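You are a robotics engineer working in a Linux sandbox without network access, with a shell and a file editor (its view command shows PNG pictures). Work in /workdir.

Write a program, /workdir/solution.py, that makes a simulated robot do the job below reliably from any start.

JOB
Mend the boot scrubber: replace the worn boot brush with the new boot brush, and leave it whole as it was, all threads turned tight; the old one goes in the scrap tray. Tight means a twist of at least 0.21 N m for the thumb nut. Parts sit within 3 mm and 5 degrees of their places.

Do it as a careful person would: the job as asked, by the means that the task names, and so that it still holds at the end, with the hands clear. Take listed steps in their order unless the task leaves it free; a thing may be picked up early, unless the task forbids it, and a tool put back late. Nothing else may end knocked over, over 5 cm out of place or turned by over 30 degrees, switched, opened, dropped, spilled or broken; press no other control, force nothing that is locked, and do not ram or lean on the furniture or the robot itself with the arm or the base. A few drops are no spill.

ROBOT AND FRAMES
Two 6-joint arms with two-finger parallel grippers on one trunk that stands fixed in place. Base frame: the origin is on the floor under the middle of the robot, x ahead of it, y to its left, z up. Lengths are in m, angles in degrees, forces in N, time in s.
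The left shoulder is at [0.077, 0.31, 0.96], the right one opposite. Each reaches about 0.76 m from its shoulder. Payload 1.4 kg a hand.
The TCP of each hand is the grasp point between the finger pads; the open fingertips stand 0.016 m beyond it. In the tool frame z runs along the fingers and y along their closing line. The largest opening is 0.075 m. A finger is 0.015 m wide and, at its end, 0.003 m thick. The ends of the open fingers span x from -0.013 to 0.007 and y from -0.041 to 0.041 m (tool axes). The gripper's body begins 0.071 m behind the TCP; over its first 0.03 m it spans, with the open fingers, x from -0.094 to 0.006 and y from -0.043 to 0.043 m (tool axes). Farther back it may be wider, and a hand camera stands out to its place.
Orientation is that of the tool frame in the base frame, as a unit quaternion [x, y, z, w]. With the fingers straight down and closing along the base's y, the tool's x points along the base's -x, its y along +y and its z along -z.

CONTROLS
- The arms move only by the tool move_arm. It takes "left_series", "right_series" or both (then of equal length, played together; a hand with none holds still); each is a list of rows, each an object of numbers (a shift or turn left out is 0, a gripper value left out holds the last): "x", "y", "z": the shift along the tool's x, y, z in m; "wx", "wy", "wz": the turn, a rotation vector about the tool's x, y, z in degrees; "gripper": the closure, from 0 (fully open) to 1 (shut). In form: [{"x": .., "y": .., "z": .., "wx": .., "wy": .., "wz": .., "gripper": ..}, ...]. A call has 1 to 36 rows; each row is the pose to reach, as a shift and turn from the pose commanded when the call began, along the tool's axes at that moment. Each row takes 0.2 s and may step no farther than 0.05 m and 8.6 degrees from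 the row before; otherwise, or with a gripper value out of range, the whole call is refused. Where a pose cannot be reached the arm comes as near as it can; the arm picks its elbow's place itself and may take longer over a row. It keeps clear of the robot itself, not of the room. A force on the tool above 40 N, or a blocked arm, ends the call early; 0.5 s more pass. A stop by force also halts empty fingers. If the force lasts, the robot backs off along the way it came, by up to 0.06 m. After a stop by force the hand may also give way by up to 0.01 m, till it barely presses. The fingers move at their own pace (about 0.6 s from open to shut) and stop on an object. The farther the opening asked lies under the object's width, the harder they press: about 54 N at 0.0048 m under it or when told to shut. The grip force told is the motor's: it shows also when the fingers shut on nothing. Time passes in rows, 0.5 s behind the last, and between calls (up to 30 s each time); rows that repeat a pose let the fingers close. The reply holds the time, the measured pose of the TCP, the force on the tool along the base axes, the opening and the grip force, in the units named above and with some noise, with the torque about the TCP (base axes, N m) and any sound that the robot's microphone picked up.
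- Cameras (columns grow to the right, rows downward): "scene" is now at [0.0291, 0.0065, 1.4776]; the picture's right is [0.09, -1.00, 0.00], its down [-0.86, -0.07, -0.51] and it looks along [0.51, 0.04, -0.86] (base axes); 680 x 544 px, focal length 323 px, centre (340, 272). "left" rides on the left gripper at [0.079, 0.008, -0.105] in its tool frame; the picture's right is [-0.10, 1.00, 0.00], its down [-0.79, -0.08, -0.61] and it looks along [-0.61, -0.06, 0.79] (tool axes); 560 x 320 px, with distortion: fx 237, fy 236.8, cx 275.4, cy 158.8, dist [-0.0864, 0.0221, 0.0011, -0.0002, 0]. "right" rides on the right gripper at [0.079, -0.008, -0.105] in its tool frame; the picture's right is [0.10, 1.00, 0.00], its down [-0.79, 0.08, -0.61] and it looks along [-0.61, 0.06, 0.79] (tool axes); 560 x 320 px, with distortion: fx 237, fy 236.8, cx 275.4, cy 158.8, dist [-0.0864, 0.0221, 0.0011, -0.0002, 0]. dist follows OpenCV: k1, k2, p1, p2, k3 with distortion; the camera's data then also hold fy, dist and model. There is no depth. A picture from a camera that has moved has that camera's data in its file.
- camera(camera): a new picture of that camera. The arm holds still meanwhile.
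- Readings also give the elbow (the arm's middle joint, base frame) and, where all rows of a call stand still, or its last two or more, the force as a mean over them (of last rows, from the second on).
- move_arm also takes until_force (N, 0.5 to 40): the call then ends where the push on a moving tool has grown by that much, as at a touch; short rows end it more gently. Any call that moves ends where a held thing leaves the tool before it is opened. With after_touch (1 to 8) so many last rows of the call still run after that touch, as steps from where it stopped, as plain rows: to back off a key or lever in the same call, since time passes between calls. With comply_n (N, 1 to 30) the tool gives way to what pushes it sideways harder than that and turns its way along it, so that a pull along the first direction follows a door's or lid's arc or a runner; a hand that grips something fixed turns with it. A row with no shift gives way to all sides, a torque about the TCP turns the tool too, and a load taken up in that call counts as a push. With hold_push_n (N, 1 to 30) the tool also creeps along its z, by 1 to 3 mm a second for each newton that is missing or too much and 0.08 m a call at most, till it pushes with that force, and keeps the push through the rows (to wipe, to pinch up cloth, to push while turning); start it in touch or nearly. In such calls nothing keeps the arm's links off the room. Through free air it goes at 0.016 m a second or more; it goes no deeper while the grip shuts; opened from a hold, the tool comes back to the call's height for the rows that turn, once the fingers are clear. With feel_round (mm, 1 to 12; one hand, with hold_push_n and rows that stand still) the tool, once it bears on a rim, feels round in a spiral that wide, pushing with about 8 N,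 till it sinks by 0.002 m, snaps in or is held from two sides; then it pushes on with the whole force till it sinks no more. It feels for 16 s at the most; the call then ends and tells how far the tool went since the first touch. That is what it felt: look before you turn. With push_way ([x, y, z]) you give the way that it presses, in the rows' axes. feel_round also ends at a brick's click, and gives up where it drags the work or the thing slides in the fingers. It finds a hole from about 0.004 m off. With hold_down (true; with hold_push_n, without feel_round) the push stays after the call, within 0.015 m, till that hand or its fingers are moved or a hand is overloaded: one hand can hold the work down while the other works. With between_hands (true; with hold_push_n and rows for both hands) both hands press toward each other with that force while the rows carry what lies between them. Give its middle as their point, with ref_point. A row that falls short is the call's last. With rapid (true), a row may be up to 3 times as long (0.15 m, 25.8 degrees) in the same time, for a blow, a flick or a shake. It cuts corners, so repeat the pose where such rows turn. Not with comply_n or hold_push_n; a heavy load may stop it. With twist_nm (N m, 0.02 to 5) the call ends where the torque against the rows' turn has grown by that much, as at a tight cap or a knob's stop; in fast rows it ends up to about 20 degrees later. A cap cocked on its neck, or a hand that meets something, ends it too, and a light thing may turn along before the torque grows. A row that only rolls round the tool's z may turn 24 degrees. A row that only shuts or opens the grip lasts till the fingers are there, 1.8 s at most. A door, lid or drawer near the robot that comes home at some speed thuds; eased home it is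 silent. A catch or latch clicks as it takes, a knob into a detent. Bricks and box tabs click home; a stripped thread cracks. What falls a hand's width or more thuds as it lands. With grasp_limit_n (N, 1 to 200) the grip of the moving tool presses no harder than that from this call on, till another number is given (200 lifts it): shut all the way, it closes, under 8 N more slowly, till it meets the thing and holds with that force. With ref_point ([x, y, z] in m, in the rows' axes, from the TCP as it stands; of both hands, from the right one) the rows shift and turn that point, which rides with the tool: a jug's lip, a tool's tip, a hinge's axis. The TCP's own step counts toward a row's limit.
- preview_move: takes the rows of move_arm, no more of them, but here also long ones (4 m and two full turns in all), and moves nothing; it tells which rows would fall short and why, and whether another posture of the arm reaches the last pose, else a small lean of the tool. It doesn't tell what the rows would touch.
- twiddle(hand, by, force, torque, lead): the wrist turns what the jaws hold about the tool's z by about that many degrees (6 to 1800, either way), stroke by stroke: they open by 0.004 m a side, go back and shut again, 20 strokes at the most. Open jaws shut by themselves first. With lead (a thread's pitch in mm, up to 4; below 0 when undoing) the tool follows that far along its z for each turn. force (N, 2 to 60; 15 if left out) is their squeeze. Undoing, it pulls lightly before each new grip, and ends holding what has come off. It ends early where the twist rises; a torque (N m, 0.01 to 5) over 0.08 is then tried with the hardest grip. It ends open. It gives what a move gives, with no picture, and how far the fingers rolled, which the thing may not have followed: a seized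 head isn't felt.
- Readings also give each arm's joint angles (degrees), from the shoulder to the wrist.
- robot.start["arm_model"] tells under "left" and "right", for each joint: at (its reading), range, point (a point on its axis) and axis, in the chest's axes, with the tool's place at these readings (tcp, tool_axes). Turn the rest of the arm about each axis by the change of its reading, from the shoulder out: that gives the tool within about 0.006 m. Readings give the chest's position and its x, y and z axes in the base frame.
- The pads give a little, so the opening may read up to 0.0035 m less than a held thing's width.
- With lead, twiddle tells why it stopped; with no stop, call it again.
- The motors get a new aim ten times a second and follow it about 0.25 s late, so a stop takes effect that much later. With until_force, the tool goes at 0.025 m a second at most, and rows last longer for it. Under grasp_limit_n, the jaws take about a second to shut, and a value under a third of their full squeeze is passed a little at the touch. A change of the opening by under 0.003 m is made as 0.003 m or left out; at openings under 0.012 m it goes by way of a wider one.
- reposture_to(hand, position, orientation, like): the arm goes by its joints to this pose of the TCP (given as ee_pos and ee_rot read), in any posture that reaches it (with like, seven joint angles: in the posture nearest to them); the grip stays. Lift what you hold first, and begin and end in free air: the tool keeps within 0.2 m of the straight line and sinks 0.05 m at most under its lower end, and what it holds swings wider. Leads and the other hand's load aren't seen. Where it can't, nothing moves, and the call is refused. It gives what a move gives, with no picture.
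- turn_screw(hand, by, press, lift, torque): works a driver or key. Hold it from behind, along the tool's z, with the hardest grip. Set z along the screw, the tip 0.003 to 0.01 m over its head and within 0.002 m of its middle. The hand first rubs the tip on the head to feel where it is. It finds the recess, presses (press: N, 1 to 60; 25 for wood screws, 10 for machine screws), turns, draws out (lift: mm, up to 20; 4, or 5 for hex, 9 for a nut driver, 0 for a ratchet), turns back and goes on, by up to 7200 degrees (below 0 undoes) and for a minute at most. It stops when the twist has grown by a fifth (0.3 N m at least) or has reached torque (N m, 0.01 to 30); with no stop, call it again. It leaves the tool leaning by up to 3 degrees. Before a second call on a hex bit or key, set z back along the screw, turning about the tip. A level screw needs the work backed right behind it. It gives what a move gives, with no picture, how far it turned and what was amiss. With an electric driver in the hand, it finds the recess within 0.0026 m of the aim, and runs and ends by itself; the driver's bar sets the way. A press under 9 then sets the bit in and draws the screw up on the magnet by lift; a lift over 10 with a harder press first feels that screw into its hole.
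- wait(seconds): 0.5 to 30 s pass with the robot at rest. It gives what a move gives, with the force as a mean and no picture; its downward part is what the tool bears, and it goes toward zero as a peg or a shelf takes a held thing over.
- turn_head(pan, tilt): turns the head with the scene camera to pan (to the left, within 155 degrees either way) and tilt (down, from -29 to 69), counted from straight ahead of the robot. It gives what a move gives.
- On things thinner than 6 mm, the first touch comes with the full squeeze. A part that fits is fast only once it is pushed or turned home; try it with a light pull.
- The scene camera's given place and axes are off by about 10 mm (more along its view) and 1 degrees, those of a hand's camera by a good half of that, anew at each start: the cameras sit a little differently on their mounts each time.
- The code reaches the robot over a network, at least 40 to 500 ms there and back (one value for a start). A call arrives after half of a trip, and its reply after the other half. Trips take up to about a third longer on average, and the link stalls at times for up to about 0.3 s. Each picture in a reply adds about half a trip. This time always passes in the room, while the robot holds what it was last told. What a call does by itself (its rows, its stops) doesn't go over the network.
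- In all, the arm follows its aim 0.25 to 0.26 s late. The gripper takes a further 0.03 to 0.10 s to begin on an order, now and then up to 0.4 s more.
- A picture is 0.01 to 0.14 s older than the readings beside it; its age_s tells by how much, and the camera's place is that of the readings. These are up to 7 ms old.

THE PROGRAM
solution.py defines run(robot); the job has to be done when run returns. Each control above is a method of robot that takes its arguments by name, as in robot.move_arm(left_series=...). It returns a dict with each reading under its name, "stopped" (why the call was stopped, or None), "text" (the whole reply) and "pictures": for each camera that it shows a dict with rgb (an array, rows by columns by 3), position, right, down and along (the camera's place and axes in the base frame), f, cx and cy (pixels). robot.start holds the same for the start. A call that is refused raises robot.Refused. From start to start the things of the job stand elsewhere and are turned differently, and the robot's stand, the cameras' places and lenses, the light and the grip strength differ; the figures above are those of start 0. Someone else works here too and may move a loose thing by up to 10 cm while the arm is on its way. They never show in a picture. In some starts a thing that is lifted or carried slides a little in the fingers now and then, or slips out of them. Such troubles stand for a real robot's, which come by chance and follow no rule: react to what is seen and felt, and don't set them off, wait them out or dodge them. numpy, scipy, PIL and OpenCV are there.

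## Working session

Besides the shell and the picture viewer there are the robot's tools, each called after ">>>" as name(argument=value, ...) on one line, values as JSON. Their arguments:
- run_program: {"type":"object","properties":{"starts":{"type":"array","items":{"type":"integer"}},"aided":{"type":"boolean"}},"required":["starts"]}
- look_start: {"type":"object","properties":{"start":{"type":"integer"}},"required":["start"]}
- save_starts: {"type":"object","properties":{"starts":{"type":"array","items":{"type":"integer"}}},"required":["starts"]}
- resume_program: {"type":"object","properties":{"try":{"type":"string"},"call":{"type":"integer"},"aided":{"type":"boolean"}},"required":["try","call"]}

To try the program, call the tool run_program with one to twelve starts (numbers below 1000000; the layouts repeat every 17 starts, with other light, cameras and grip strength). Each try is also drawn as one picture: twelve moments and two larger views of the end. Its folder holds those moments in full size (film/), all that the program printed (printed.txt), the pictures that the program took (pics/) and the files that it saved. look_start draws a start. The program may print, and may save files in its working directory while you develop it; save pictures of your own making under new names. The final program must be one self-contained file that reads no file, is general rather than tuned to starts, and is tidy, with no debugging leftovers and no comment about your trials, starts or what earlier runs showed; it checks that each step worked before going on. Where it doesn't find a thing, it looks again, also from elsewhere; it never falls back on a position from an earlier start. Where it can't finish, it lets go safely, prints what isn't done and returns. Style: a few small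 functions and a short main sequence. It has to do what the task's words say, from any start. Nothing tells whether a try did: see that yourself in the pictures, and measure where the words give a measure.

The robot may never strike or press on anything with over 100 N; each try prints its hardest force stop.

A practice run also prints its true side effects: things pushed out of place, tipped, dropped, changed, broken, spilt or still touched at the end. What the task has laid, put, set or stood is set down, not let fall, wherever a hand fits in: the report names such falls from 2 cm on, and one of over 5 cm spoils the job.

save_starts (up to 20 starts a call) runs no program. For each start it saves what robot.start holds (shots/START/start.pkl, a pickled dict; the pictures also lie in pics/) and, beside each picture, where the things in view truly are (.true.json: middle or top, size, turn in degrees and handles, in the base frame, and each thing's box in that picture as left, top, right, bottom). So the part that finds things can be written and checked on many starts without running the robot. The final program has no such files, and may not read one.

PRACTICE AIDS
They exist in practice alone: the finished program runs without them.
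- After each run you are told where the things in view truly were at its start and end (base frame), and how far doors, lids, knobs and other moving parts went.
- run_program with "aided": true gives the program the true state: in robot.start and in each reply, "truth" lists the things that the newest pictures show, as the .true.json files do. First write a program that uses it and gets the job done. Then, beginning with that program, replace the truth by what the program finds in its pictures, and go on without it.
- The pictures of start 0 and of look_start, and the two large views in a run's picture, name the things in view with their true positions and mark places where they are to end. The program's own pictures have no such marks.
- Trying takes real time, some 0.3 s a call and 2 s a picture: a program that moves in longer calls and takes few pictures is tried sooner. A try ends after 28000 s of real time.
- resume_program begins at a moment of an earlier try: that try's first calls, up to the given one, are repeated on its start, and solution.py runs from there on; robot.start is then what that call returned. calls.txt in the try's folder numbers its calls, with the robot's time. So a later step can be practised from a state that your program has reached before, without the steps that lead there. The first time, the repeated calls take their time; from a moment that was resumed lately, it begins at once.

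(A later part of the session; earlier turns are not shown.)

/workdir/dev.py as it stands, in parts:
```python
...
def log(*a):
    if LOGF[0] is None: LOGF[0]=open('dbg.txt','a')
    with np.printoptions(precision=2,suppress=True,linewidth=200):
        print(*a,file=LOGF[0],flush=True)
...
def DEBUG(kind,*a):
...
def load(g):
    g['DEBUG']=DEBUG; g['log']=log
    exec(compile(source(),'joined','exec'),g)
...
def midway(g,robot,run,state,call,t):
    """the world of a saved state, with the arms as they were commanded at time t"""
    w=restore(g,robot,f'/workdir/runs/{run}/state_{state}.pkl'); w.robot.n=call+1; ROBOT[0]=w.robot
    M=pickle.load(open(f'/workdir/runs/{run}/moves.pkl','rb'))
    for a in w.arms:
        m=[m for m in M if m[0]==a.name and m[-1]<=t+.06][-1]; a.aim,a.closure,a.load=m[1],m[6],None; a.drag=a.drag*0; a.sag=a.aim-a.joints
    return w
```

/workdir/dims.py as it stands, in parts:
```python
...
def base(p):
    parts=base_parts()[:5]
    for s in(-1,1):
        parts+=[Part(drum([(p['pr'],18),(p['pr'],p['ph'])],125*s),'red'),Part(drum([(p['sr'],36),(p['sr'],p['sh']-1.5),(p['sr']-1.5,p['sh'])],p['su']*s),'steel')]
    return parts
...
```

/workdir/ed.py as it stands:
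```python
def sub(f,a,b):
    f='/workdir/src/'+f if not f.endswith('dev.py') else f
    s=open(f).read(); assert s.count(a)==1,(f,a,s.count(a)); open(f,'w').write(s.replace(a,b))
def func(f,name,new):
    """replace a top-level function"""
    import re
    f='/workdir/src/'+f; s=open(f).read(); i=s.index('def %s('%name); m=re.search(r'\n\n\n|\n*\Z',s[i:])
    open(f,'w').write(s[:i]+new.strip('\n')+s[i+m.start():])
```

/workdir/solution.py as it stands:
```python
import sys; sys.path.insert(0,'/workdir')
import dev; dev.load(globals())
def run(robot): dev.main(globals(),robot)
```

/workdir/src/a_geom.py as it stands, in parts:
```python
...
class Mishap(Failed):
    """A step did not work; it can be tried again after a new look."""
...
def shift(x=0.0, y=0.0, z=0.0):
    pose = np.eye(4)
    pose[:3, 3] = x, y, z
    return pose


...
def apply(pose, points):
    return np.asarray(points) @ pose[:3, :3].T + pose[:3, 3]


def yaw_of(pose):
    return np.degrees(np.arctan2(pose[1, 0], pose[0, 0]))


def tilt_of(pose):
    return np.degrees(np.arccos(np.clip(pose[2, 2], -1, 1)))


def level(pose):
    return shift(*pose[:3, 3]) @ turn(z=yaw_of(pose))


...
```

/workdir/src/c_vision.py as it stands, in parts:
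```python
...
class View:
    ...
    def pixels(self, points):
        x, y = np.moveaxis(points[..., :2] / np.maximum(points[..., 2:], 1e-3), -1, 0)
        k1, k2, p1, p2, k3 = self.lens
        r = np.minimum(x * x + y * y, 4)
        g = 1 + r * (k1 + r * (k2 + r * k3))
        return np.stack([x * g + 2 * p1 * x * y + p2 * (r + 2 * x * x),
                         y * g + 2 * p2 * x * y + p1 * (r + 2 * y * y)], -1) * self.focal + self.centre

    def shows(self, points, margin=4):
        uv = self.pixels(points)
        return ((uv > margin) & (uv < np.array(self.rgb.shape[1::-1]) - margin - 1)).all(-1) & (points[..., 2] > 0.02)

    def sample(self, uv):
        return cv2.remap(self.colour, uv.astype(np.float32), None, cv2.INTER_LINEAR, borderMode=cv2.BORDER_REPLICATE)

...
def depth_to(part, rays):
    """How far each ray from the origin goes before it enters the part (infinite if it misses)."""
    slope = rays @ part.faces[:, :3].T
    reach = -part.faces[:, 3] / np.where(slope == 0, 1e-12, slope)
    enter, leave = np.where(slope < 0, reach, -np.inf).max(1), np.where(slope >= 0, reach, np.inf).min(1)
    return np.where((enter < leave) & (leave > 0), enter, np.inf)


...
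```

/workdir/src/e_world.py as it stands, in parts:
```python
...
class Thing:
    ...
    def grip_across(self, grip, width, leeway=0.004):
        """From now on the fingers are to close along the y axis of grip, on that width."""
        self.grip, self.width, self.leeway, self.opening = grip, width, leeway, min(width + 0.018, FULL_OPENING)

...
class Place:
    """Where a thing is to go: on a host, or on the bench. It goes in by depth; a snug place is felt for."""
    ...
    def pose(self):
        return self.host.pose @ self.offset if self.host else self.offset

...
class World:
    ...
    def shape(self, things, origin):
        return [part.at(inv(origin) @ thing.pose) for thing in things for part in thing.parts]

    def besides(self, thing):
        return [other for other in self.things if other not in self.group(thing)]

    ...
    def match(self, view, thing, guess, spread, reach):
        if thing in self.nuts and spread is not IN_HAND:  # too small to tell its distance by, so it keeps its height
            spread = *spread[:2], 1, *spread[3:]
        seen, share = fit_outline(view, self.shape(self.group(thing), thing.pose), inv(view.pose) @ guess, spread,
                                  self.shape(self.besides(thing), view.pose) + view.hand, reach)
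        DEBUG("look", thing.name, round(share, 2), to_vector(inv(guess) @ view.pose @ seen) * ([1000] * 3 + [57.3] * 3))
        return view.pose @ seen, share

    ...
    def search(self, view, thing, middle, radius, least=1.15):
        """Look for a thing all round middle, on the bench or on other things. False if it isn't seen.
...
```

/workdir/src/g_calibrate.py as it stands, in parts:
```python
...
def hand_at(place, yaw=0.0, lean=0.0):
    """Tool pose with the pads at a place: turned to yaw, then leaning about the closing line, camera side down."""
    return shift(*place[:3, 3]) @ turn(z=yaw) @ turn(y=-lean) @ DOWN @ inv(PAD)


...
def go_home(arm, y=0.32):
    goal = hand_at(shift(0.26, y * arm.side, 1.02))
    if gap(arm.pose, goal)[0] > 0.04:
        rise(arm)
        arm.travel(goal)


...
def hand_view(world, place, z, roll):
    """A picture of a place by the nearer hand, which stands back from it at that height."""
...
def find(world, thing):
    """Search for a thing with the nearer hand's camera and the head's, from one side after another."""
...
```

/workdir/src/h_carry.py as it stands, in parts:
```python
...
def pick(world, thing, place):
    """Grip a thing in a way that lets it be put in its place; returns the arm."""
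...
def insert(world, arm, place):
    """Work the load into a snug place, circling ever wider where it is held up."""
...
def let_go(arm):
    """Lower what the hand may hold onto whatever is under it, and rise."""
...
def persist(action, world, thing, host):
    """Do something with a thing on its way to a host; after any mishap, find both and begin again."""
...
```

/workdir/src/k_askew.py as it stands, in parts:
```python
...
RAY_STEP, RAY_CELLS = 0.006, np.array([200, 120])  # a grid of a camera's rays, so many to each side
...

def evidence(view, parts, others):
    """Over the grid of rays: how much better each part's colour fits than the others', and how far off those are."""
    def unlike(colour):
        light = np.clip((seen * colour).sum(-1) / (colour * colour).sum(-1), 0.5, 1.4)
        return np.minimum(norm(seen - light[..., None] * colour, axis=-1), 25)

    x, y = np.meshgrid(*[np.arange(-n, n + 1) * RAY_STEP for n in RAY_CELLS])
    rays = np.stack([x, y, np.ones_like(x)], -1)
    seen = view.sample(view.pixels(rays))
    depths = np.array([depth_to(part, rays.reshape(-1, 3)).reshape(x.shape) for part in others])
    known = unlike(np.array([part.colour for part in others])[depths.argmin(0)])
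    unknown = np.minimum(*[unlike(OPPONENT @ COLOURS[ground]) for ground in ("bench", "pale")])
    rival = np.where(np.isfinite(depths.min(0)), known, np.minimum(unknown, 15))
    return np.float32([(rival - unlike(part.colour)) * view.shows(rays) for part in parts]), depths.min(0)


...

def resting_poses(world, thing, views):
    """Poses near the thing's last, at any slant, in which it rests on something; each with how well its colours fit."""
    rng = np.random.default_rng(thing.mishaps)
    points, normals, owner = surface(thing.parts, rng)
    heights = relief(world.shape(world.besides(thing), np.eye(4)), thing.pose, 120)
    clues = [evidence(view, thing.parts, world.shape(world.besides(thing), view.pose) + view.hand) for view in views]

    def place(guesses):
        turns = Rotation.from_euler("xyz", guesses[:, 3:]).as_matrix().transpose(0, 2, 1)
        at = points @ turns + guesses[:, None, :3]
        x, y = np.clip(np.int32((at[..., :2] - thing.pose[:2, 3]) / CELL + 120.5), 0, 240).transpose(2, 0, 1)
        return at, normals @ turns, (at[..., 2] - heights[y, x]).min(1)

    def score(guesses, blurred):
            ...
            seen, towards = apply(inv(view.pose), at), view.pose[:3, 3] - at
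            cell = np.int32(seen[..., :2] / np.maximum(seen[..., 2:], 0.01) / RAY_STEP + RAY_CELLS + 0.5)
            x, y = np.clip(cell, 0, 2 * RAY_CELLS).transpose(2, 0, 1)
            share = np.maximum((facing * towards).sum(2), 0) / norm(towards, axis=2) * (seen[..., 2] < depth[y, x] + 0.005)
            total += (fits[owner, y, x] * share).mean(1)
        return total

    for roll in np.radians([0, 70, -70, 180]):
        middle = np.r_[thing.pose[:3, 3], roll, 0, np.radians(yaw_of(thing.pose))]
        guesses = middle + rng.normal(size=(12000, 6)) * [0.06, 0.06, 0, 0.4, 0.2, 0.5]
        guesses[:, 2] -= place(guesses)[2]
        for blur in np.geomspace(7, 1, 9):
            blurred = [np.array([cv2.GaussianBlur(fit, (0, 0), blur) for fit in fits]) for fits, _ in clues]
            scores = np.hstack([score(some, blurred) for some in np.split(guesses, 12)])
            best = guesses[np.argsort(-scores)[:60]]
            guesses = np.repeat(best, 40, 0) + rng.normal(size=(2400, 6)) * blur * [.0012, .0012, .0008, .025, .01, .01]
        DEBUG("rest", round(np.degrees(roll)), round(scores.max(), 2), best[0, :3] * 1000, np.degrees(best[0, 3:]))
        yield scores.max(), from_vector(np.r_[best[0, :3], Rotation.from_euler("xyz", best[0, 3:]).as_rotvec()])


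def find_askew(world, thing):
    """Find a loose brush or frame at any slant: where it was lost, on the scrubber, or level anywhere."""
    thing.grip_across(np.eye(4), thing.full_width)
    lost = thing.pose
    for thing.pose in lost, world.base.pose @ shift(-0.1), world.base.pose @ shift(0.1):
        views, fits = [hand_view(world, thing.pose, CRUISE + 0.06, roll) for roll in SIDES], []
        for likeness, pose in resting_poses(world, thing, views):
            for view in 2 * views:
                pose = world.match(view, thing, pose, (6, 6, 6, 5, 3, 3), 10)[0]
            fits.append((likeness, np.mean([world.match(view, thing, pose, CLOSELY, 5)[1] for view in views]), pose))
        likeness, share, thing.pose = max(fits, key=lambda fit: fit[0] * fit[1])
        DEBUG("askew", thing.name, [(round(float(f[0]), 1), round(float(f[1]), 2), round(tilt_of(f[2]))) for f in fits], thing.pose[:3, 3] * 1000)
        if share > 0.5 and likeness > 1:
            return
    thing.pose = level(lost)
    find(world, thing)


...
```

```bash
cd /workdir && sed -n 452,475p runs/032_start70/dbg.txt | cut -c1-220; sed -n 686,706p runs/032_start75/dbg.txt | cut -c1-220; sed -n 305,316p runs/032_start70/calls.txt | cut -c1-150; sed -n 365,374p runs/032_start75/calls.txt | cut -c1-150
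```

```text
== saved 5 call 297
===== 6 put the scraper frame back
plan scraper frame left 0 -0.012 -122.65019804956103 -65.43346334025519
  t480.6 l n 1 [406.55 169.24 905.94] F [ 2.2 -0.9 -0.3] Tz 0.01 w 75.0 g 0.1 
  t483.7 l n 12 [298.4  517.38 906.56] F [3.9 2.5 1.1] Tz -0.01 w 75.0 g 0.0 {'rapid': True}
look scraper frame 1.0 [-1.15  0.68 -0.91  0.55 -1.13 -0.07] fit (113, 209)
  t485.8 l n 6 [299.72 476.96 825.  ] F [-0.6  0.4  2. ] Tz 0.04 w 75.0 g 0.0 
look scraper frame 0.99 [ 1.95  0.27  0.65  0.14 -0.45 -0.57] fit (114, 274)
  t488.0 l n 6 [301.97 454.66 805.68] F [-2.5 -0.7  1.5] Tz -0.03 w 75.0 g 0.1 
  t489.2 l n 3 [301.5  455.72 805.57] F [-2.6 -1.   0.3] Tz -0.03 w 75.0 g 0.2 
  t490.5 l n 3 [302.54 456.43 805.73] F [-2.1 -1.7 -0.4] Tz 0.05 w 75.0 g 0.1 
  t491.7 l n 3 [302.88 456.26 796.98] F [-1.5 -0.7  8.1] Tz 0.04 w 75.0 g 0.1 
  t493.2 l n 1 [298.74 456.01 796.14] F [-2.1  0.7  7.5] Tz -0.01 w 59.2 g 59.4 
  t496.1 l n 11 [295.8  451.63 878.48] F [-1.2 -1.4 -4.8] Tz 0.04 w 59.2 g 59.0 
look scraper frame 0.83 [-0.48 -0.55  1.19 -0.05  0.79  0.26] fit (115, 275)
  t500.4 l n 13 [410.36 110.07 885.37] F [ 0.   0.2 -0.1] Tz 0.03 w 0.0 g 45.7  stopped in row 13 (left hand): the held thing left the tool; the commanded pose is now the measured one
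MISHAP the scraper frame slipped or met something
    truth 310 ('scrubber ', 399, 114, 819, -91.0, 0) ('new boot ', 399, 114, 821, -91.0, 0) ('scraper f', 434, 125, 830, -88.0, 57) ('thumb nut', 334, 240, 807, -109.0, 0) ('thumb nut', 329, -8, 807, -153.0, 0) ('worn bo
  t501.2 l n 1 [410.36 110.17 885.34] F [-0.5  0.9 -0.7] Tz 0.0 w 0.0 g 44.9 
  t502.3 l n 2 [410.11 110.36 880.5 ] F [-1.   0.   1.3] Tz 0.0 w 0.0 g 44.9 
  t503.1 l n 1 [410.04 111.08 880.44] F [-1.6  1.6  1.1] Tz 0.04 w 0.0 g 44.6 
  t504.4 l n 1 [409.9  110.47 880.64] F [ 0.3 -0.4 -0.4] Tz -0.01 w 75.0 g 0.2 
  t505.8 l n 4 [408.7  111.53 902.87] F [-0.5 -0.2 -2.8] Tz 0.0 w 75.0 g 0.0 
  t507.5 l n 5 [342.04 132.31 967.62] F [ 1.9 -2.1  0.3] Tz -0.06 w 75.0 g 0.1 {'rapid': True}
== saved 5 call 359
===== 6 put the scraper frame back
plan scraper frame left 5 -0.012 -114.87523466980181 -53.79349392233178
  t588.2 l n 1 [448.33 145.7  905.41] F [-0.1  0.9 -0.5] Tz -0.01 w 75.0 g 0.1 
  t591.4 l n 13 [351.88 494.49 905.9 ] F [3.1 0.3 1.4] Tz 0.02 w 75.0 g 0.1 {'rapid': True}
look scraper frame 1.0 [-0.09  0.22 -0.15  0.71  0.    0.02] fit (281, 239)
  t593.6 l n 6 [351.22 461.34 824.89] F [-3.4 -1.3  0.1] Tz -0.02 w 75.0 g 0.1 
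look scraper frame 0.95 [ 3.68  0.    0.82 -0.09 -0.5  -0.54] fit (282, 279)
  t595.9 l n 6 [353.51 436.71 806.04] F [-0.2  0.4  1.5] Tz -0.05 w 75.0 g 0.0 
  t597.2 l n 3 [351.25 436.27 797.23] F [-1.9 -0.4  8.1] Tz 0.01 w 75.0 g 0.1 
  t598.7 l n 1 [346.94 436.25 796.69] F [-2.2  0.1  7.4] Tz 0.04 w 59.5 g 51.4 
  t601.6 l n 11 [343.11 432.4  878.9 ] F [-0.3 -1.2 -6.6] Tz 0.01 w 59.5 g 52.0 
look scraper frame 0.78 [-0.67 -0.33  0.18 -0.08  0.01  0.24] fit (283, 273)
  t605.6 l n 13 [452.5  118.12 891.83] F [0.6 0.4 0.3] Tz -0.01 w 0.0 g 30.4  stopped in row 13 (left hand): the held thing left the tool; the commanded pose is now the measured one
MISHAP the scraper frame slipped or met something
    truth 370 ('scrubber ', 452, 57, 819, -84.0, 0) ('new boot ', 451, 56, 821, -84.0, 0) ('scraper f', 444, 142, 833, -89.0, 17) ('thumb nut', 372, 172, 807, -100.0, 0) ('thumb nut', 397, -73, 807, 45.0, 0) ('worn boot'
  t606.5 l n 1 [452.49 118.22 891.73] F [-0.3  0.   0.4] Tz 0.01 w 0.0 g 30.9 
  t607.5 l n 2 [451.16 118.66 884.43] F [0.2 0.1 1.8] Tz -0.02 w 0.0 g 30.5 
  t608.4 l n 1 [451.15 118.76 884.33] F [ 1.  -0.5 -0.5] Tz -0.03 w 0.0 g 30.4 
  t609.7 l n 1 [451.06 118.65 884.23] F [ 2.6 -0.9  1.2] Tz -0.03 w 74.4 g 0.0 
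  t611.1 l n 4 [450.84 119.23 902.12] F [-2.5  1.5 -1.6] Tz -0.01 w 74.4 g 0.1 
305 490.5 s move_arm
306 491.7 s move_arm
307 493.2 s move_arm
308 496.1 s move_arm
309 496.3 s camera
310 500.4 s move_arm
311 501.2 s move_arm
312 502.3 s move_arm
313 503.1 s move_arm
314 504.4 s move_arm
315 505.8 s move_arm
316 507.5 s move_arm
365 595.9 s move_arm
366 597.2 s move_arm
367 598.7 s move_arm
368 601.6 s move_arm
369 601.8 s camera
370 605.6 s move_arm
371 606.5 s move_arm
372 607.5 s move_arm
373 608.4 s move_arm
374 609.7 s move_arm
```

```bash
cd /workdir && cat > tmp/askew_resume.py <<'F'
import sys,pickle,traceback; sys.path.insert(0,'/workdir')
import dev; dev.load(globals())
def run(robot):
    t=robot.start['time_s']
    name,call,lean=('032_start70',314,0) if t<550 else ('032_start75',374,5)
    w=dev.midway(globals(),robot,name,5,call,t)
    f=w.frame; f.pose=w.arms[0].pose@inv(hand_at(shift(-.012,0,.003),0,lean)); f.host=None; f.seated=False
    first=[True]; place=Place(w.base, shift(z=FRAME_SEAT), 0.026, snug=True)
    def act(world,thing):
        if first.pop() if first else False: raise Mishap('dropped for the test')
        put(w,pick(w,f,place),place)
    try: persist(act,w,f,w.base); log('CYCLE OK',f.mishaps)
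    except Exception as e: log('FAILED',repr(e),traceback.format_exc()[-900:])
    pickle.dump(dev.MOVES,open('moves.pkl','wb'))
    for a in w.arms: let_go(a); go_home(a)
F
cp tmp/askew_resume.py solution.py; grep -n "def restore" -A12 dev.py | head -5; python - <<'F'
import pickle
st=pickle.load(open('/workdir/runs/032_start70/state_5.pkl','rb')); print(st['arms'][0].keys(), st['extra'].keys())
F
```

```text
65:def restore(g,robot,path):
66-    st=pickle.load(open(path,'rb'))
67-    class R: start=pickle.load(open(os.path.dirname(path)+'/start.pkl','rb'))
68-    pickle.dump(R.start,open('start.pkl','wb'))
69-    w=g['World'](R); w.robot=Proxy(robot,st['n']); th=lambda i: None if i is None else w.things[i]
dict_keys(['name', 'side', 'zero', 'range', 'points', 'axes', 'tool', 'offsets', 'opening', 'force', 'twist', 'joints', 'aim', 'closure', 'load', 'grasp', 'drag', 'sag', 'learning', 'mount']) dict_keys(['head_error', 'bare'])
```

>>> resume_program(try="032_start70", call=314, aided=true)

```text
start 70: the program ran to its end; ended at 735 s after 95 calls; force stops 0; side effects: none; picture: runs/033_start70/film.png
truly, at the start (base frame, m): scrubber base middle [0.399, 0.114, 0.819], turned -91.0 degrees; new boot brush middle [0.426, 0.403, 0.802], turned 35.0 degrees; scraper frame middle [0.399, 0.114, 0.828], turned -91.0 degrees; thumb nut middle [0.402, 0.239, 0.828], turned -91.0 degrees; thumb nut middle [0.396, -0.011, 0.828], turned -91.0 degrees; worn boot brush middle [0.399, 0.114, 0.818], turned -91.0 degrees; scrap top [0.37, -0.197, 0.784], turned -84.0 degrees; scrap tray middle [0.37, -0.197, 0.795], turned -84.0 degrees; right bench drawer middle [0.406, -0.137, 0.662], slid to 0.0 (shut 0.0, open 0.33); scrubber leaflet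 middle [0.645, 0.079, 0.913], turned -88.0 degrees; middle bench drawer middle [0.406, 0.37, 0.662], slid to 0.0 (shut 0.0, open 0.33); sole brush middle [0.55, -0.33, 0.797], turned -70.0 degrees; olive duster middle [0.606, 0.484, 0.793], its own corners [[0.668, 0.546, 0.781], [0.55, 0.525, 0.782], [0.549, 0.454, 0.782], [0.67, 0.448, 0.782]], 36% lying open
truly, at the end (base frame, m): scrubber base middle [0.399, 0.114, 0.819], turned -91.0 degrees; new boot brush middle [0.399, 0.114, 0.821], turned -92.0 degrees; scraper frame middle [0.4, 0.113, 0.828], turned -91.0 degrees; thumb nut middle [0.334, 0.24, 0.807], turned -109.0 degrees; thumb nut middle [0.329, -0.008, 0.807], turned -153.0 degrees; worn boot brush middle [0.383, -0.2, 0.803], turned -175.0 degrees; scrap top [0.37, -0.197, 0.784], turned -84.0 degrees; scrap tray middle [0.37, -0.197, 0.795], turned -84.0 degrees; sole brush middle [0.55, -0.33, 0.797], turned -70.0 degrees; middle bench drawer middle [0.406, 0.37, 0.662], slid to 0.0 (shut 0.0, open 0.33); right bench drawer middle [0.406, -0.137, 0.662], slid to 0.0 (shut 0.0, open 0.33)
truly, parts that move: right bench drawer slides from 0 (shut) to 330 (open) mm: 0 at the start, 0 to 0 on the way, 0 at the end; middle bench drawer slides from 0 (shut) to 330 (open) mm: 0 at the start, 0 to 0 on the way, 0 at the end; left small cupboard door turns from 0 (shut) to 112 (open) degrees: 0 at the start, 0 to 0 on the way, 0 at the end; right small cupboard door turns from 0 (shut) to 112 (open) degrees: 0 at the start, 0 to 0 on the way, 0 at the end; left bench drawer slides from 0 (shut) to 330 (open) mm: 0 at the start, 0 to 0 on the way, 0 at the end
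Trying again: dropped for the test.
```

```bash
cd /workdir && grep -v "^  t\|^look\|^cand" runs/033_start70/dbg.txt | cut -c1-260 | head -70
```

```text
MISHAP dropped for the test
    truth 315 ('scrubber ', 399, 114, 819, -91.0, 0) ('new boot ', 399, 114, 821, -91.0, 0) ('scraper f', 434, 125, 830, -88.0, 57) ('thumb nut', 334, 240, 807, -109.0, 0) ('thumb nut', 329, -8, 807, -153.0, 0) ('worn boot', 383, -200, 803, -175.0, 0) ('scrap 
rest 0 0.4 [560.46 -14.61 796.43] [-25.01   4.73 -89.87]
rest 70 1.63 [428.54  99.77 838.09] [121.38   4.42 -89.6 ]
rest -70 2.2 [427.44 100.97 826.62] [-59.99   2.32 -90.12]
rest 180 0.23 [578.69 108.07 817.05] [138.94   8.34 -93.79]
askew scraper frame [(0.4, 0.3, 13), (1.6, 0.66, 121), (2.2, 0.7, 59), (0.2, 0.29, 142)] [428.03 105.74 826.21]
    truth [('scraper f', 434, 125, 830, -88.0, 57)] [('scrubber ', 399, 114, 819, -91.0, 0)]
right scraper frame left width 0.003 [-78.4 -15.   15. ] roll -15 slants 2 45 [300.   439.   787.76]
trail scraper frame 10.6
trail scraper frame 4.4
lower 11.0 [-0.2  -1.76 10.71]
lower 6.0 [-0.45 -0.38  6.2 ]
lower 1.0 [-0.45 -1.67  1.5 ]
lower -4.0 [ 0.37  0.89 -1.33]
lower -9.0 [ 5.01  0.94 -2.61]
lower -14.0 [ 8.38  2.41 -3.98]
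rest 0 0.47 [128.07 382.59 847.72] [  51.63  -23.03 -137.77]
rest 70 0.48 [127.7  382.83 848.17] [  51.35  -22.99 -138.1 ]
rest -70 0.52 [129.97 369.22 849.52] [-127.41  -21.78 -133.56]
rest 180 0.39 [ 54.35 371.99 817.89] [ 230.48   -7.36 -138.19]
askew scraper frame [(0.5, 0.07, 52), (0.5, 0.06, 56), (0.5, 0.06, 125), (0.4, 0.06, 130)] [127.44 381.49 847.62]
    truth [('scraper f', 288, 453, 791, -87.0, 0)] [('scrubber ', 399, 114, 819, -91.0, 0)]
rest 0 0.06 [475.47 119.58 917.56] [ -7.12  51.91 -44.2 ]
rest 70 0.66 [164.2  205.23 866.19] [ 136.34  -30.08 -102.82]
rest -70 0.16 [529.73  59.54 821.8 ] [-56.25  10.49 -80.9 ]
rest 180 0.16 [507.34  92.6  862.33] [142.96  20.3  -59.96]
askew scraper frame [(0.1, 0.29, 52), (0.7, 0.02, 129), (0.2, 0.49, 43), (0.2, 0.31, 138)] [515.38  57.55 816.83]
    truth [('scraper f', 288, 453, 791, -87.0, 0)] [('scrubber ', 399, 114, 819, -91.0, 0)]
rest 0 -0.09 [567.1   59.5  889.02] [-28.22  -8.71 -47.47]
rest 70 -0.03 [475.03  74.88 978.49] [  64.39  -46.77 -121.01]
rest -70 -0.09 [568.13  59.95 888.4 ] [-28.2   -8.74 -47.33]
rest 180 -0.03 [591.79  47.86 889.7 ] [151.92  -7.58 -47.05]
askew scraper frame [(-0.1, 0.18, 33), (-0.0, 0.14, 73), (-0.1, 0.14, 34), (-0.0, 0.17, 151)] [475.54  71.66 975.  ]
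    truth [('scraper f', 288, 453, 791, -87.0, 0)] [('scrubber ', 399, 114, 819, -91.0, 0)]
plan scraper frame left -5 -0.012 62.60101078789393 118.11157212629024
trail scraper frame 5.6
trail scraper frame 4.9
aligned [ 0.02 -0.6  29.8 ]
    truth 390 ('scrubber ', 399, 114, 819, -91.0, 0) ('new boot ', 399, 114, 821, -91.0, 0) ('scraper f', 400, 111, 856, -91.0, 1) ('thumb nut', 334, 240, 807, -109.0, 0) ('thumb nut', 329, -8, 807, -153.0, 0) ('worn boot', 383, -200, 803, -175.0, 0) ('scrap t
lower 24.8 [ 0.96 -0.24 26.14]
lower 19.8 [ 1.99 -0.72 22.94]
lower 14.8 [ 1.27 -2.55 21.77]
lower 9.8 [ 2.4  -0.74 21.76]
circled [ 2.99 -0.48 22.12]
lower 17.1 [ 2.33 -1.49 21.69]
lower 12.1 [ 2.1  -1.88 21.81]
circled [ 0.19  2.03 15.31]
lower 10.3 [ 0.84  2.72 11.7 ]
lower 5.3 [-0.99  1.63  6.16]
lower 0.3 [0.19 2.35 3.86]
lower -4.7 [-0.57  1.35  2.39]
circled [0.17 1.93 2.74]
put scraper frame True 4.6
    truth 408 ('scrubber ', 399, 114, 819, -91.0, 0) ('new boot ', 399, 114, 821, -92.0, 0) ('scraper f', 400, 113, 828, -91.0, 0) ('thumb nut', 334, 240, 807, -109.0, 0) ('thumb nut', 329, -8, 807, -153.0, 0) ('worn boot', 383, -200, 803, -175.0, 0) ('scrap t
CYCLE OK 1
```

>>> resume_program(try="032_start75", call=374, aided=true)

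```text
start 75: the program ran to its end; ended at 1047 s after 147 calls; force stops 0; side effects: none; picture: runs/034_start75/film.png
truly, at the start (base frame, m): scrubber base middle [0.452, 0.057, 0.819], turned -84.0 degrees; new boot brush middle [0.506, 0.345, 0.802], turned 76.0 degrees; scraper frame middle [0.452, 0.057, 0.828], turned -84.0 degrees; thumb nut middle [0.438, 0.181, 0.828], turned -84.0 degrees; thumb nut middle [0.465, -0.068, 0.828], turned -84.0 degrees; worn boot brush middle [0.452, 0.057, 0.818], turned -84.0 degrees; scrap top [0.415, -0.213, 0.784], turned -88.0 degrees; scrap tray middle [0.415, -0.213, 0.795], turned -88.0 degrees; right bench drawer middle [0.456, -0.137, 0.662], slid to 0.0 (shut 0.0, open 0.33); middle bench drawer middle [0.456, 0.37, 0.662], slid to 0.0 (shut 0.0, open 0.33); scrubber leaflet middle [0.685, -0.027, 0.913], turned -90.0 degrees
truly, at the end (base frame, m): scrubber base middle [0.452, 0.057, 0.819], turned -84.0 degrees; new boot brush middle [0.451, 0.056, 0.821], turned -84.0 degrees; scraper frame middle [0.452, 0.056, 0.828], turned -84.0 degrees; thumb nut middle [0.372, 0.172, 0.807], turned -100.0 degrees; thumb nut middle [0.397, -0.073, 0.807], turned 45.0 degrees; worn boot brush middle [0.429, -0.214, 0.803], turned -179.0 degrees; scrap top [0.415, -0.213, 0.784], turned -88.0 degrees; scrap tray middle [0.415, -0.213, 0.795], turned -88.0 degrees; middle bench drawer middle [0.456, 0.37, 0.662], slid to 0.0 (shut 0.0, open 0.33); sole brush middle [0.6, -0.33, 0.797], turned -70.0 degrees
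truly, parts that move: right bench drawer slides from 0 (shut) to 330 (open) mm: 0 at the start, 0 to 0 on the way, 0 at the end; middle bench drawer slides from 0 (shut) to 330 (open) mm: 0 at the start, 0 to 0 on the way, 0 at the end; left small cupboard door turns from 0 (shut) to 112 (open) degrees: 0 at the start, 0 to 0 on the way, 0 at the end; right small cupboard door turns from 0 (shut) to 112 (open) degrees: 0 at the start, 0 to 0 on the way, 0 at the end
Trying again: dropped for the test.
Trying again: the scraper frame is not in the fingers.
```

```bash
cd /workdir && grep -v "^  t\|^look\|^cand\|^lower\|^rest\|^circled" runs/034_start75/dbg.txt | cut -c1-200 | head -60; grep -n "^rest 0 0.47" -B6 -A14 runs/033_start70/dbg.txt | cut -c1-160
```

```text
MISHAP dropped for the test
    truth 375 ('scrubber ', 452, 57, 819, -84.0, 0) ('new boot ', 451, 56, 821, -84.0, 0) ('scraper f', 444, 142, 833, -89.0, 17) ('thumb nut', 372, 172, 807, -100.0, 0) ('thumb nut', 397, -73, 807, 4
askew scraper frame [(8.1, 0.32, 8), (8.1, 0.32, 9), (8.1, 0.3, 7), (7.0, 0.25, 152)] [486.1  -55.01 848.78]
    truth [('scraper f', 444, 142, 833, -89.0, 17)] [('scrubber ', 452, 57, 819, -84.0, 0)]
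askew scraper frame [(6.3, 0.29, 13), (5.0, 0.28, 34), (6.1, 0.32, 12), (5.3, 0.29, 172)] [490.77 -52.22 848.65]
    truth [('scraper f', 444, 142, 833, -89.0, 17)] [('scrubber ', 452, 57, 819, -84.0, 0)]
askew scraper frame [(5.0, 0.7, 17), (2.8, 0.15, 57), (4.6, 0.71, 17), (4.7, 0.62, 163)] [449.88 156.79 822.59]
    truth [('scraper f', 444, 142, 833, -89.0, 17)] [('scrubber ', 452, 57, 819, -84.0, 0)]
right scraper frame left width 0.06 [-30.   0.   0.] roll 0 slants 17 0 [363. 412. 780.]
trail scraper frame 12.3
trail scraper frame 5.4
askew scraper frame [(0.9, 0.43, 10), (0.8, 0.14, 137), (0.9, 0.15, 46), (0.9, 0.15, 178)] [236.43 457.1  781.59]
    truth [('scraper f', 371, 393, 791, -77.0, 0)] [('scrubber ', 452, 57, 819, -84.0, 0)]
askew scraper frame [(0.4, 0.46, 14), (0.7, 0.06, 116), (0.6, 0.23, 48), (0.6, 0.37, 152)] [255.82 132.58 820.82]
    truth [('scraper f', 371, 393, 791, -77.0, 0)] [('scrubber ', 452, 57, 819, -84.0, 0)]
askew scraper frame [(0.4, 0.42, 59), (0.4, 0.21, 135), (0.4, 0.43, 43), (0.5, 0.17, 137)] [596.09 -63.5  789.28]
    truth [('scraper f', 371, 393, 791, -77.0, 0)] [('scrubber ', 452, 57, 819, -84.0, 0)]
plan scraper frame left 5 -0.012 -97.68954678397982 -53.94308360018897
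MISHAP the scraper frame is not in the fingers
    truth 451 ('scrubber ', 452, 57, 819, -84.0, 0) ('new boot ', 451, 56, 821, -84.0, 0) ('scraper f', 370, 393, 791, -78.0, 0) ('thumb nut', 372, 172, 807, -100.0, 0) ('thumb nut', 397, -73, 807, 45
askew scraper frame [(0.9, 0.48, 14), (0.7, 0.35, 133), (0.9, 0.18, 23), (0.7, 0.23, 137)] [236.89 475.49 777.36]
    truth [('scraper f', 370, 393, 791, -78.0, 0)] [('scrubber ', 452, 57, 819, -84.0, 0)]
askew scraper frame [(0.4, 0.4, 18), (0.5, 0.37, 127), (0.5, 0.09, 54), (0.4, 0.43, 166)] [263.5  152.57 839.58]
    truth [('scraper f', 370, 393, 791, -78.0, 0)] [('scrubber ', 452, 57, 819, -84.0, 0)]
askew scraper frame [(0.4, 0.43, 43), (0.4, 0.21, 138), (0.4, 0.59, 49), (0.4, 0.23, 131)] [591.97 -49.   788.64]
    truth [('scraper f', 370, 393, 791, -78.0, 0)] [('scrubber ', 452, 57, 819, -84.0, 0)]
plan scraper frame left 15 -0.012 -97.91133108977033 -54.07792597106885
trail scraper frame 7.1
trail scraper frame 3.6
settle 2 2.2
settle 2 2.2
settle 3 2.4
aligned [ 0.26 -0.57 29.98]
    truth 502 ('scrubber ', 452, 57, 819, -84.0, 0) ('new boot ', 451, 56, 821, -84.0, 0) ('scraper f', 452, 54, 857, -84.0, 1) ('thumb nut', 372, 172, 807, -100.0, 0) ('thumb nut', 397, -73, 807, 45.
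put scraper frame True 4.0
    truth 520 ('scrubber ', 452, 57, 819, -84.0, 0) ('new boot ', 451, 56, 821, -84.0, 0) ('scraper f', 452, 56, 828, -84.0, 0) ('thumb nut', 372, 172, 807, -100.0, 0) ('thumb nut', 397, -73, 807, 45.
CYCLE OK 2
84-  t570.8 l n 1 [294.56 518.12 808.92] F [-0.4  1.8 -0.8] Tz -0.03 w 20.7 g 0.1 
85-  t572.4 l n 5 [296.94 520.13 853.67] F [ 0.6 -0.3 -3.2] Tz 0.05 w 20.7 g 0.0 
86-  t573.9 l n 4 [296.32 519.55 904.07] F [-0.1 -2.7 -2.3] Tz 0.02 w 20.7 g 0.1 
87-  t576.1 l n 8 [288.46 366.14 961.24] F [ 0.8  1.3 -0.8] Tz -0.05 w 20.7 g 0.0 {'rapid': True}
88-  t578.6 l n 8 [231.94 462.68 967.53] F [ 1.6  1.1 -0.2] Tz 0.05 w 20.7 g 0.0 {'rapid': True}
89-  t580.2 l n 4 [238.06 402.59 968.07] F [-0.1  1.3 -0.3] Tz -0.05 w 20.7 g 0.0 {'rapid': True}
90:rest 0 0.47 [128.07 382.59 847.72] [  51.63  -23.03 -137.77]
91-look scraper frame 0.04 [-1.92  0.87  0.06 -1.73  0.02 -0.48] fit (43, 113)
92-look scraper frame 0.1 [ 2.34 -0.9  -0.95  0.01  0.48  2.51] fit (44, 143)
93-look scraper frame 0.06 [-0.49  0.61 -0.16 -0.11  0.52 -0.09] fit (45, 66)
94-look scraper frame 0.05 [-1.06  0.21  0.42 -0.81 -0.27 -0.18] fit (46, 112)
95-look scraper frame 0.09 [ 2.26 -1.16  0.05  0.3   0.09  0.39] fit (47, 142)
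96-look scraper frame 0.05 [-0.06  0.19 -0.13 -0.4   0.25  0.05] fit (48, 63)
97-look scraper frame 0.04 [-0.26  0.06  0.17  0.07 -0.04 -0.03] fit (49, 111)
98-look scraper frame 0.1 [-0.42 -0.35  0.08  0.   -0.05 -0.11] fit (50, 142)
99-look scraper frame 0.06 [-0.03  0.25 -0.14 -0.03 -0.04 -0.08] fit (51, 64)
100-rest 70 0.48 [127.7  382.83 848.17] [  51.35  -22.99 -138.1 ]
101-look scraper frame 0.05 [-2.19  1.38 -0.61 -0.52 -0.12 -0.73] fit (52, 114)
102-look scraper frame 0.07 [ 1.72  1.   -1.46  0.74  0.16  1.23] fit (53, 153)
103-look scraper frame 0.05 [ 2.21 -2.36 -1.17 -0.05 -0.26  1.18] fit (54, 61)
104-look scraper frame 0.04 [-0.4  -0.17 -1.24  1.71 -0.9   0.05] fit (55, 110)
```

```bash
cd /workdir && grep -n "^MISHAP the scraper" -B16 runs/034_start75/dbg.txt | cut -c1-200; grep -n "^right" -A32 runs/033_start70/dbg.txt | cut -c1-170
```

```text
329-look scraper frame 0.07 [ 4.57 -2.91 -1.1   0.23 -0.61 -3.56] fit (229, 168)
330-cand 0.0183 0.38 0.07 [366.79 614.67 797.2 ]
331-look scraper frame 0.09 [2.4  2.11 0.07 0.3  0.49 2.98] fit (230, 217)
332-cand 0.0183 0.36 0.09 [430.6  410.55 798.37]
333-look scraper frame 0.13 [ 3.23 -2.05 -1.55 -0.3   1.19 -0.83] fit (231, 142)
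334-cand 0.0183 0.36 0.13 [275.8  303.24 796.75]
335-plan scraper frame left 5 -0.012 -97.68954678397982 -53.94308360018897
336-  t859.8 l n 1 [292.9  387.08 963.26] F [0.2 0.1 0.8] Tz -0.02 w 74.7 g 0.0 
337-  t861.9 l n 7 [343.88 483.59 903.81] F [-2.8 -2.7 -1.1] Tz 0.05 w 74.7 g 0.0 {'rapid': True}
338-look scraper frame 0.99 [-1.46 -1.65  0.23 -0.42  0.12 -0.05] fit (232, 232)
339-  t864.1 l n 6 [352.58 447.6  828.73] F [-1.   1.   2.3] Tz -0.05 w 74.7 g 0.1 
340-look scraper frame 0.92 [ 1.98  0.54 -0.23  0.06  0.11 -0.4 ] fit (233, 284)
341-  t866.2 l n 6 [358.87 423.81 805.07] F [0.1 0.4 1. ] Tz -0.05 w 74.7 g 0.2 
342-  t867.5 l n 3 [358.61 425.4  797.21] F [-0.4 -0.3  7. ] Tz -0.05 w 74.4 g 0.0 
343-  t869.0 l n 1 [361.67 426.27 796.91] F [-1.2  0.1  6.4] Tz 0.0 w 59.5 g 51.8 
344-  t871.0 l n 12 [361.29 424.96 845.34] F [-1.3  0.8 -2.4] Tz 0.01 w 0.0 g 39.8  stopped in row 7 (left hand): the held thing left the tool; the commanded pose is now the measured one
345:MISHAP the scraper frame is not in the fingers
55:right scraper frame left width 0.003 [-78.4 -15.   15. ] roll -15 slants 2 45 [300.   439.   787.76]
56-  t545.2 l n 1 [345.18 131.83 965.58] F [ 1.3 -0.5  0.3] Tz 0.0 w 20.7 g 0.1 
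57-  t546.4 l n 3 [375.93 189.99 913.91] F [ 0.4 -0.8  2.4] Tz -0.02 w 20.7 g 0.2 {'rapid': True}
58-look scraper frame 0.69 [ 0.44  3.58 -0.09  0.36 -0.5   0.45] fit (40, 155)
59-  t548.0 l n 3 [410.97 184.24 884.31] F [-5.2  1.  -0.4] Tz 0.0 w 20.7 g 0.0 
60-look scraper frame 0.72 [-1.33 -0.37  0.21 -0.1  -0.    0.28] fit (41, 210)
61-  t550.1 l n 6 [432.9  184.66 864.74] F [-4.8  0.5 -0.7] Tz 0.02 w 20.7 g 0.1 
62-  t551.4 l n 3 [434.79 184.05 850.48] F [ 1.1 -1.2  0.7] Tz -0.01 w 20.7 g 0.0 
63-  t552.4 l n 1 [435.02 184.74 850.27] F [ 0.  -0.5  1.7] Tz 0.04 w 2.7 g 58.8 
64-  t554.9 l n 9 [434.85 188.28 911.86] F [-4.2  1.  -5.7] Tz 0.02 w 2.7 g 59.2 
65-trail scraper frame 10.6
66-look scraper frame 0.67 [ 0.79 -0.13 -0.09  0.28  0.23 -0.5 ] fit (42, 212)
67-  t558.6 l n 14 [279.89 520.26 900.62] F [ 0.5 -0.7  0.5] Tz 0.08 w 2.7 g 58.9 
68-trail scraper frame 4.4
69-  t560.7 l n 6 [282.22 520.23 828.89] F [-1.4  0.2  0.3] Tz -0.01 w 2.7 g 59.0 
70-  t562.0 l n 3 [282.07 519.05 826.27] F [-1.4  0.1 -0.8] Tz -0.01 w 2.7 g 58.7 
71-  t563.0 l n 2 [282.69 516.31 820.94] F [-0.1 -0.7 -1.3] Tz 0.0 w 2.7 g 59.1 
72-lower 11.0 [-0.2  -1.76 10.71]
73-  t564.1 l n 2 [282.44 517.7  816.44] F [ 0.2 -0.1 -0.5] Tz 0.04 w 2.7 g 59.2 
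74-lower 6.0 [-0.45 -0.38  6.2 ]
75-  t565.1 l n 2 [282.44 516.4  811.74] F [-0.3  0.5 -0.9] Tz 0.03 w 2.7 g 59.2 
76-lower 1.0 [-0.45 -1.67  1.5 ]
77-  t566.2 l n 2 [283.26 518.96 808.9 ] F [-0.8 -0.7  1.7] Tz 0.0 w 2.7 g 58.7 
78-lower -4.0 [ 0.37  0.89 -1.33]
79-  t567.4 l n 3 [287.91 519.02 807.62] F [-1.3 -0.5  3. ] Tz -0.03 w 2.7 g 58.8 
80-lower -9.0 [ 5.01  0.94 -2.61]
81-  t568.9 l n 4 [291.27 520.48 806.25] F [-2.3 -1.4  4.7] Tz -0.06 w 2.7 g 58.7 
82-lower -14.0 [ 8.38  2.41 -3.98]
83-  t569.7 l n 1 [292.37 520.29 807.08] F [ 0.   4.2 -4.8] Tz -0.03 w 2.7 g 59.2 
84-  t570.8 l n 1 [294.56 518.12 808.92] F [-0.4  1.8 -0.8] Tz -0.03 w 20.7 g 0.1 
85-  t572.4 l n 5 [296.94 520.13 853.67] F [ 0.6 -0.3 -3.2] Tz 0.05 w 20.7 g 0.0 
86-  t573.9 l n 4 [296.32 519.55 904.07] F [-0.1 -2.7 -2.3] Tz 0.02 w 20.7 g 0.1 
87-  t576.1 l n 8 [288.46 366.14 961.24] F [ 0.8  1.3 -0.8] Tz -0.05 w 20.7 g 0.0 {'rapid': True}
```

```bash
cd /workdir && cat tmp/ak.py; cat off.py; cat ed.py
```

```text
import sys,glob,time; sys.path.insert(0,'/workdir')
from off import *
import off,mont
dev.log=log
for run,ns,last in (('032_start70',(360,368,375),(.41,.11,-91)),('032_start75',(424,431,438),(.452,.118,-84))):
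    w=world_at(run,5); t=w.frame; t.host=None; t.seated=False; t.pose=shift(*last[:2],.868)@turn(z=last[2])
    V=[view_at(w,run,n,'left',.075)[1] for n in ns]; t0=time.time(); best=[]
    off.DEBUG=lambda k,*a: log(k,*a) if k=='rest' else dev.FITS.append(a) if k=='fit' else None
    for pose in resting_poses(w,t,V,np.random.default_rng(0)):
        for v in V+V: pose,sh=w.match(v,t,pose,(6,6,6,5,3,3),10)
        sh=[w.match(v,t,pose,(2,2,2,1,1,1),5)[1] for v in V]
        log('   ',np.array(sh),pose[:3,3]*1000,Rotation.from_matrix(pose[:3,:3]).as_euler('xyz',True),round(time.time()-t0)); best.append((np.mean(sh),dev.FITS[-3:]))
    for k,f in enumerate(max(best,key=lambda b:b[0])[1]): cv2.imwrite(f'tmp/ak_{run[-2:]}_{k}.png',dev.overlay(*f,s=1))
"""offline world from a run's saved state; arm put at a saved picture's pose"""
import sys; sys.path.insert(0,'/workdir')
import pickle,json,numpy as np,dev,cv2
dev.load(globals()); dev.SAVE[0]=False
def log(*a):
    with np.printoptions(precision=2,suppress=True,linewidth=200): print(*a)
dev.log=log
def world_at(run,state):
    st=pickle.load(open(f'/workdir/runs/{run}/state_{state}.pkl','rb'))
    class R: start=pickle.load(open(f'/workdir/runs/{run}/start.pkl','rb'))
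    w=World(R); w.told={a.name:a.mount for a in w.arms}; th=lambda i: None if i is None else w.things[i]
    for a,d in zip(w.arms,st['arms']): d.pop('limits',0); a.__dict__.update(d); a.load=th(a.load)
    for t,(p,h,*s) in zip(w.things,st['poses']): t.pose=p; t.host=th(h); t.seated=bool(s and s[0])
    w.__dict__.update(st['extra']); return w
def picture(run,n,cam):
    p=json.load(open(f'/workdir/runs/{run}/pics/{n:03d}_{cam}.json')); p['rgb']=cv2.imread(f'/workdir/runs/{run}/pics/{n:03d}_{cam}.png')[:,:,::-1].copy(); return p
def view_at(w,run,n,cam,opening):
    v=View(picture(run,n,cam)); a=w.arms[cam=='right']
    off=a.offsets; a.offsets=off*0; a.joints=a.solve(v.pose@inv(w.told[cam])); a.offsets=off; a.opening=opening
    v.pose=a.pose@a.mount; v.hand=[p.at(inv(a.mount)) for p in hand_parts(opening,a.side)]; return a,v
def fit_input(run,n):
    d,P,guess,spread,O,reach=pickle.load(open(f'/workdir/runs/{run}/fits/{n:03d}.pkl','rb'))
    v=View.__new__(View); v.__dict__.update(d); v.rgb=cv2.imread(f'/workdir/runs/{run}/'+d['file'])[:,:,::-1].copy()
    v.colour=cv2.GaussianBlur((v.rgb@OPPONENT.T).astype(np.float32),(0,0),.6)
    def mk(d): p=Part.__new__(Part); p.__dict__.update(d); return p
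    return v,[mk(p) for p in P],guess,spread,[mk(p) for p in O],reach
def vec(M): return to_vector(M)*([1000]*3+[57.3]*3)
def sub(f,a,b):
    f='/workdir/src/'+f if not f.endswith('dev.py') else f
    s=open(f).read(); assert s.count(a)==1,(f,a,s.count(a)); open(f,'w').write(s.replace(a,b))
def func(f,name,new):
    """replace a top-level function"""
    import re
    f='/workdir/src/'+f; s=open(f).read(); i=s.index('def %s('%name); m=re.search(r'\n\n\n|\n*\Z',s[i:])
    open(f,'w').write(s[:i]+new.strip('\n')+s[i+m.start():])
```

```bash
cd /workdir && cp -r src tmp/src_034 && python - <<'F'
from ed import *
func('k_askew.py','evidence','''
def evidence(world, view, thing):
    """Over the grid of rays: how much better each part's colour fits than what else may be there, and how far off that is."""
    def unlike(colour):
        light = np.clip((seen * colour).sum(-1) / (colour * colour).sum(-1), 0.5, 1.4)
        return np.minimum(norm(seen - light[..., None] * colour, axis=-1), 25)

    x, y = np.meshgrid(*[np.arange(-n, n + 1) * RAY_STEP for n in RAY_CELLS])
    rays, others = np.stack([x, y, np.ones_like(x)], -1), world.shape(world.besides(thing), view.pose) + view.hand
    seen = view.sample(view.pixels(rays))
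    depths = np.array([depth_to(part, rays.reshape(-1, 3)).reshape(x.shape) for part in others])
    known = unlike(np.array([part.colour for part in others])[depths.argmin(0)])
    ground = apply(inv(WORK_AREA) @ view.pose, rays * (view.pose[2, 3] - BENCH) / np.maximum(-rays @ view.pose[2, :3, None], 0.1))
    x, y = np.clip(np.int32(ground[..., :2] / CELL) + MAP_CELLS, 0, 2 * MAP_CELLS).transpose(2, 0, 1)
    pale = np.where(world.bare[y, x] > 0.01, np.inf, unlike(OPPONENT @ COLOURS["pale"]))
    rival = np.where(np.isfinite(depths.min(0)), known, np.minimum(unlike(OPPONENT @ COLOURS["bench"]), pale).clip(0, 15))
    return np.float32([(rival - unlike(part.colour)) * view.shows(rays) for part in thing.parts]), depths.min(0)
''')
sub('k_askew.py',"clues = [evidence(view, thing.parts, world.shape(world.besides(thing), view.pose) + view.hand) for view in views]","clues = [evidence(world, view, thing) for view in views]")
func('k_askew.py','find_askew','''
def share_seen(world, thing, views, pose):
    return np.mean([world.match(view, thing, pose, CLOSELY, 8)[1] for view in views])


def find_askew(world, thing):
    """Find a loose brush or frame at any slant: where it was lost, on the scrubber, or level anywhere."""
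    thing.grip_across(np.eye(4), thing.full_width)
    lost = level(thing.pose)
    for middle in lost, world.base.pose @ shift(-0.1), world.base.pose @ shift(0.1):
        views, fits, thing.pose = [hand_view(world, middle, CRUISE + 0.06, roll) for roll in SIDES], [], middle
        if world.search(views[-1], thing, middle, 0.2):
            DEBUG("askew", thing.name, "level", round(share_seen(world, thing, views, thing.pose), 2), round(tilt_of(thing.pose)), thing.pose[:3, 3] * 1000)
            if share_seen(world, thing, views, thing.pose) > 0.8:
                return
        for likeness, pose in resting_poses(world, thing, views, middle):
            for view in 2 * views:
                pose = world.match(view, thing, pose, (6, 6, 6, 5, 3, 3), 10)[0]
            fits.append((likeness, share_seen(world, thing, views, pose), pose))
        likeness, share, thing.pose = max(fits, key=lambda fit: fit[0] * fit[1])
        DEBUG("askew", thing.name, [(round(float(f[0]), 1), round(float(f[1]), 2), round(tilt_of(f[2]))) for f in fits], thing.pose[:3, 3] * 1000)
        if share > 0.5 and likeness > 1:
            return
    thing.pose = lost
    find(world, thing)
''')
sub('k_askew.py','''def resting_poses(world, thing, views):
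    """Poses near the thing's last, at any slant''','''def resting_poses(world, thing, views, middle):
    """Poses of a thing near middle, at any slant''')
sub('k_askew.py',"np.eye(4)), thing.pose, 120)","np.eye(4)), middle, 120)")
sub('k_askew.py',"(at[..., :2] - thing.pose[:2, 3])","(at[..., :2] - middle[:2, 3])")
sub('k_askew.py','''        middle = np.r_[thing.pose[:3, 3], roll, 0, np.radians(yaw_of(thing.pose))]
        guesses = middle + rng.normal(size=(12000, 6)) * [0.06, 0.06, 0, 0.4, 0.2, 0.5]
''','''        guesses = rng.normal([*middle[:3, 3], roll, 0, np.radians(yaw_of(middle))], [0.06, 0.06, 0, 0.4, 0.2, 0.5], (12000, 6))
''')
F
ls runs/033_start70/pics | head -30 | tr '\n' ' '; echo; ls runs/034_start75/pics | head -40 | tr '\n' ' '
```

```text
361_left.json 361_left.png 363_left.json 363_left.png 365_left.json 365_left.png 367_left.json 367_left.png 371_left.json 371_left.png 373_left.json 373_left.png 378_left.json 378_left.png 380_left.json 380_left.png 395_left.json 395_left.png 397_left.json 397_left.png 399_left.json 399_left.png 402_left.json 402_left.png 404_left.json 404_left.png 406_left.json 406_left.png 410_right.json 410_right.png 
424_left.json 424_left.png 426_left.json 426_left.png 428_left.json 428_left.png 430_left.json 430_left.png 433_left.json 433_left.png 435_left.json 435_left.png 437_left.json 437_left.png 441_right.json 441_right.png 443_right.json 443_right.png 445_right.json 445_right.png 450_left.json 450_left.png 452_left.json 452_left.png 458_left.json 458_left.png 460_left.json 460_left.png 471_left.json 471_left.png 473_left.json 473_left.png 475_left.json 475_left.png 478_left.json 478_left.png 480_left.json 480_left.png 482_left.json 482_left.png 
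```

```bash
cd /workdir && grep -A3 "^rest 0 " runs/034_start75/dbg.txt | grep -o "^rest.*\|fit ([0-9]*" | tr '\n' ' ' | cut -c1-700; echo; grep -A3 "^rest 0 " runs/033_start70/dbg.txt | grep -o "^rest.*\|fit ([0-9]*" | tr '\n' ' '
```

```text
rest 0 8.15 [490.86 -45.92 852.4 ] [  4.14  -0.85 -69.95] fit (3 fit (4 fit (5 rest 0 6.26 [480.05 -45.59 879.02] [ -2.4  -15.39 -75.7 ] fit (39 fit (40 fit (41 rest 0 5.0 [449.2  144.58 825.8 ] [  2.28 -15.58 -86.02] fit (75 fit (76 fit (77 rest 0 0.93 [216.29 451.14 780.98] [ -9.06   0.73 -93.17] fit (114 fit (115 fit (116 rest 0 0.43 [243.6  190.86 799.23] [ -9.19  -5.03 -85.34] fit (150 fit (151 fit (152 rest 0 0.36 [600.87 -69.04 799.64] [-52.85  -0.98 -94.37] fit (183 fit (184 fit (185 rest 0 0.92 [226.12 477.7  778.95] [ -7.58  -0.29 -92.39] fit (237 fit (238 fit (239 rest 0 0.37 [252.52 171.   826.14] [ -0.99  16.22 -91.01] fit (273 fit (274 fit (275 rest 0 0.38 [601.26 -61.98 800.59

rest 0 0.4 [560.46 -14.61 796.43] [-25.01   4.73 -89.87] fit (4 fit (5 fit (6 rest 0 0.47 [128.07 382.59 847.72] [  51.63  -23.03 -137.77] fit (43 fit (44 fit (45 rest 0 0.06 [475.47 119.58 917.56] [ -7.12  51.91 -44.2 ] fit (78 fit (79 fit (79 rest 0 -0.09 [567.1   59.5  889.02] [-28.22  -8.71 -47.47] fit (105 fit (106 fit (107 
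```

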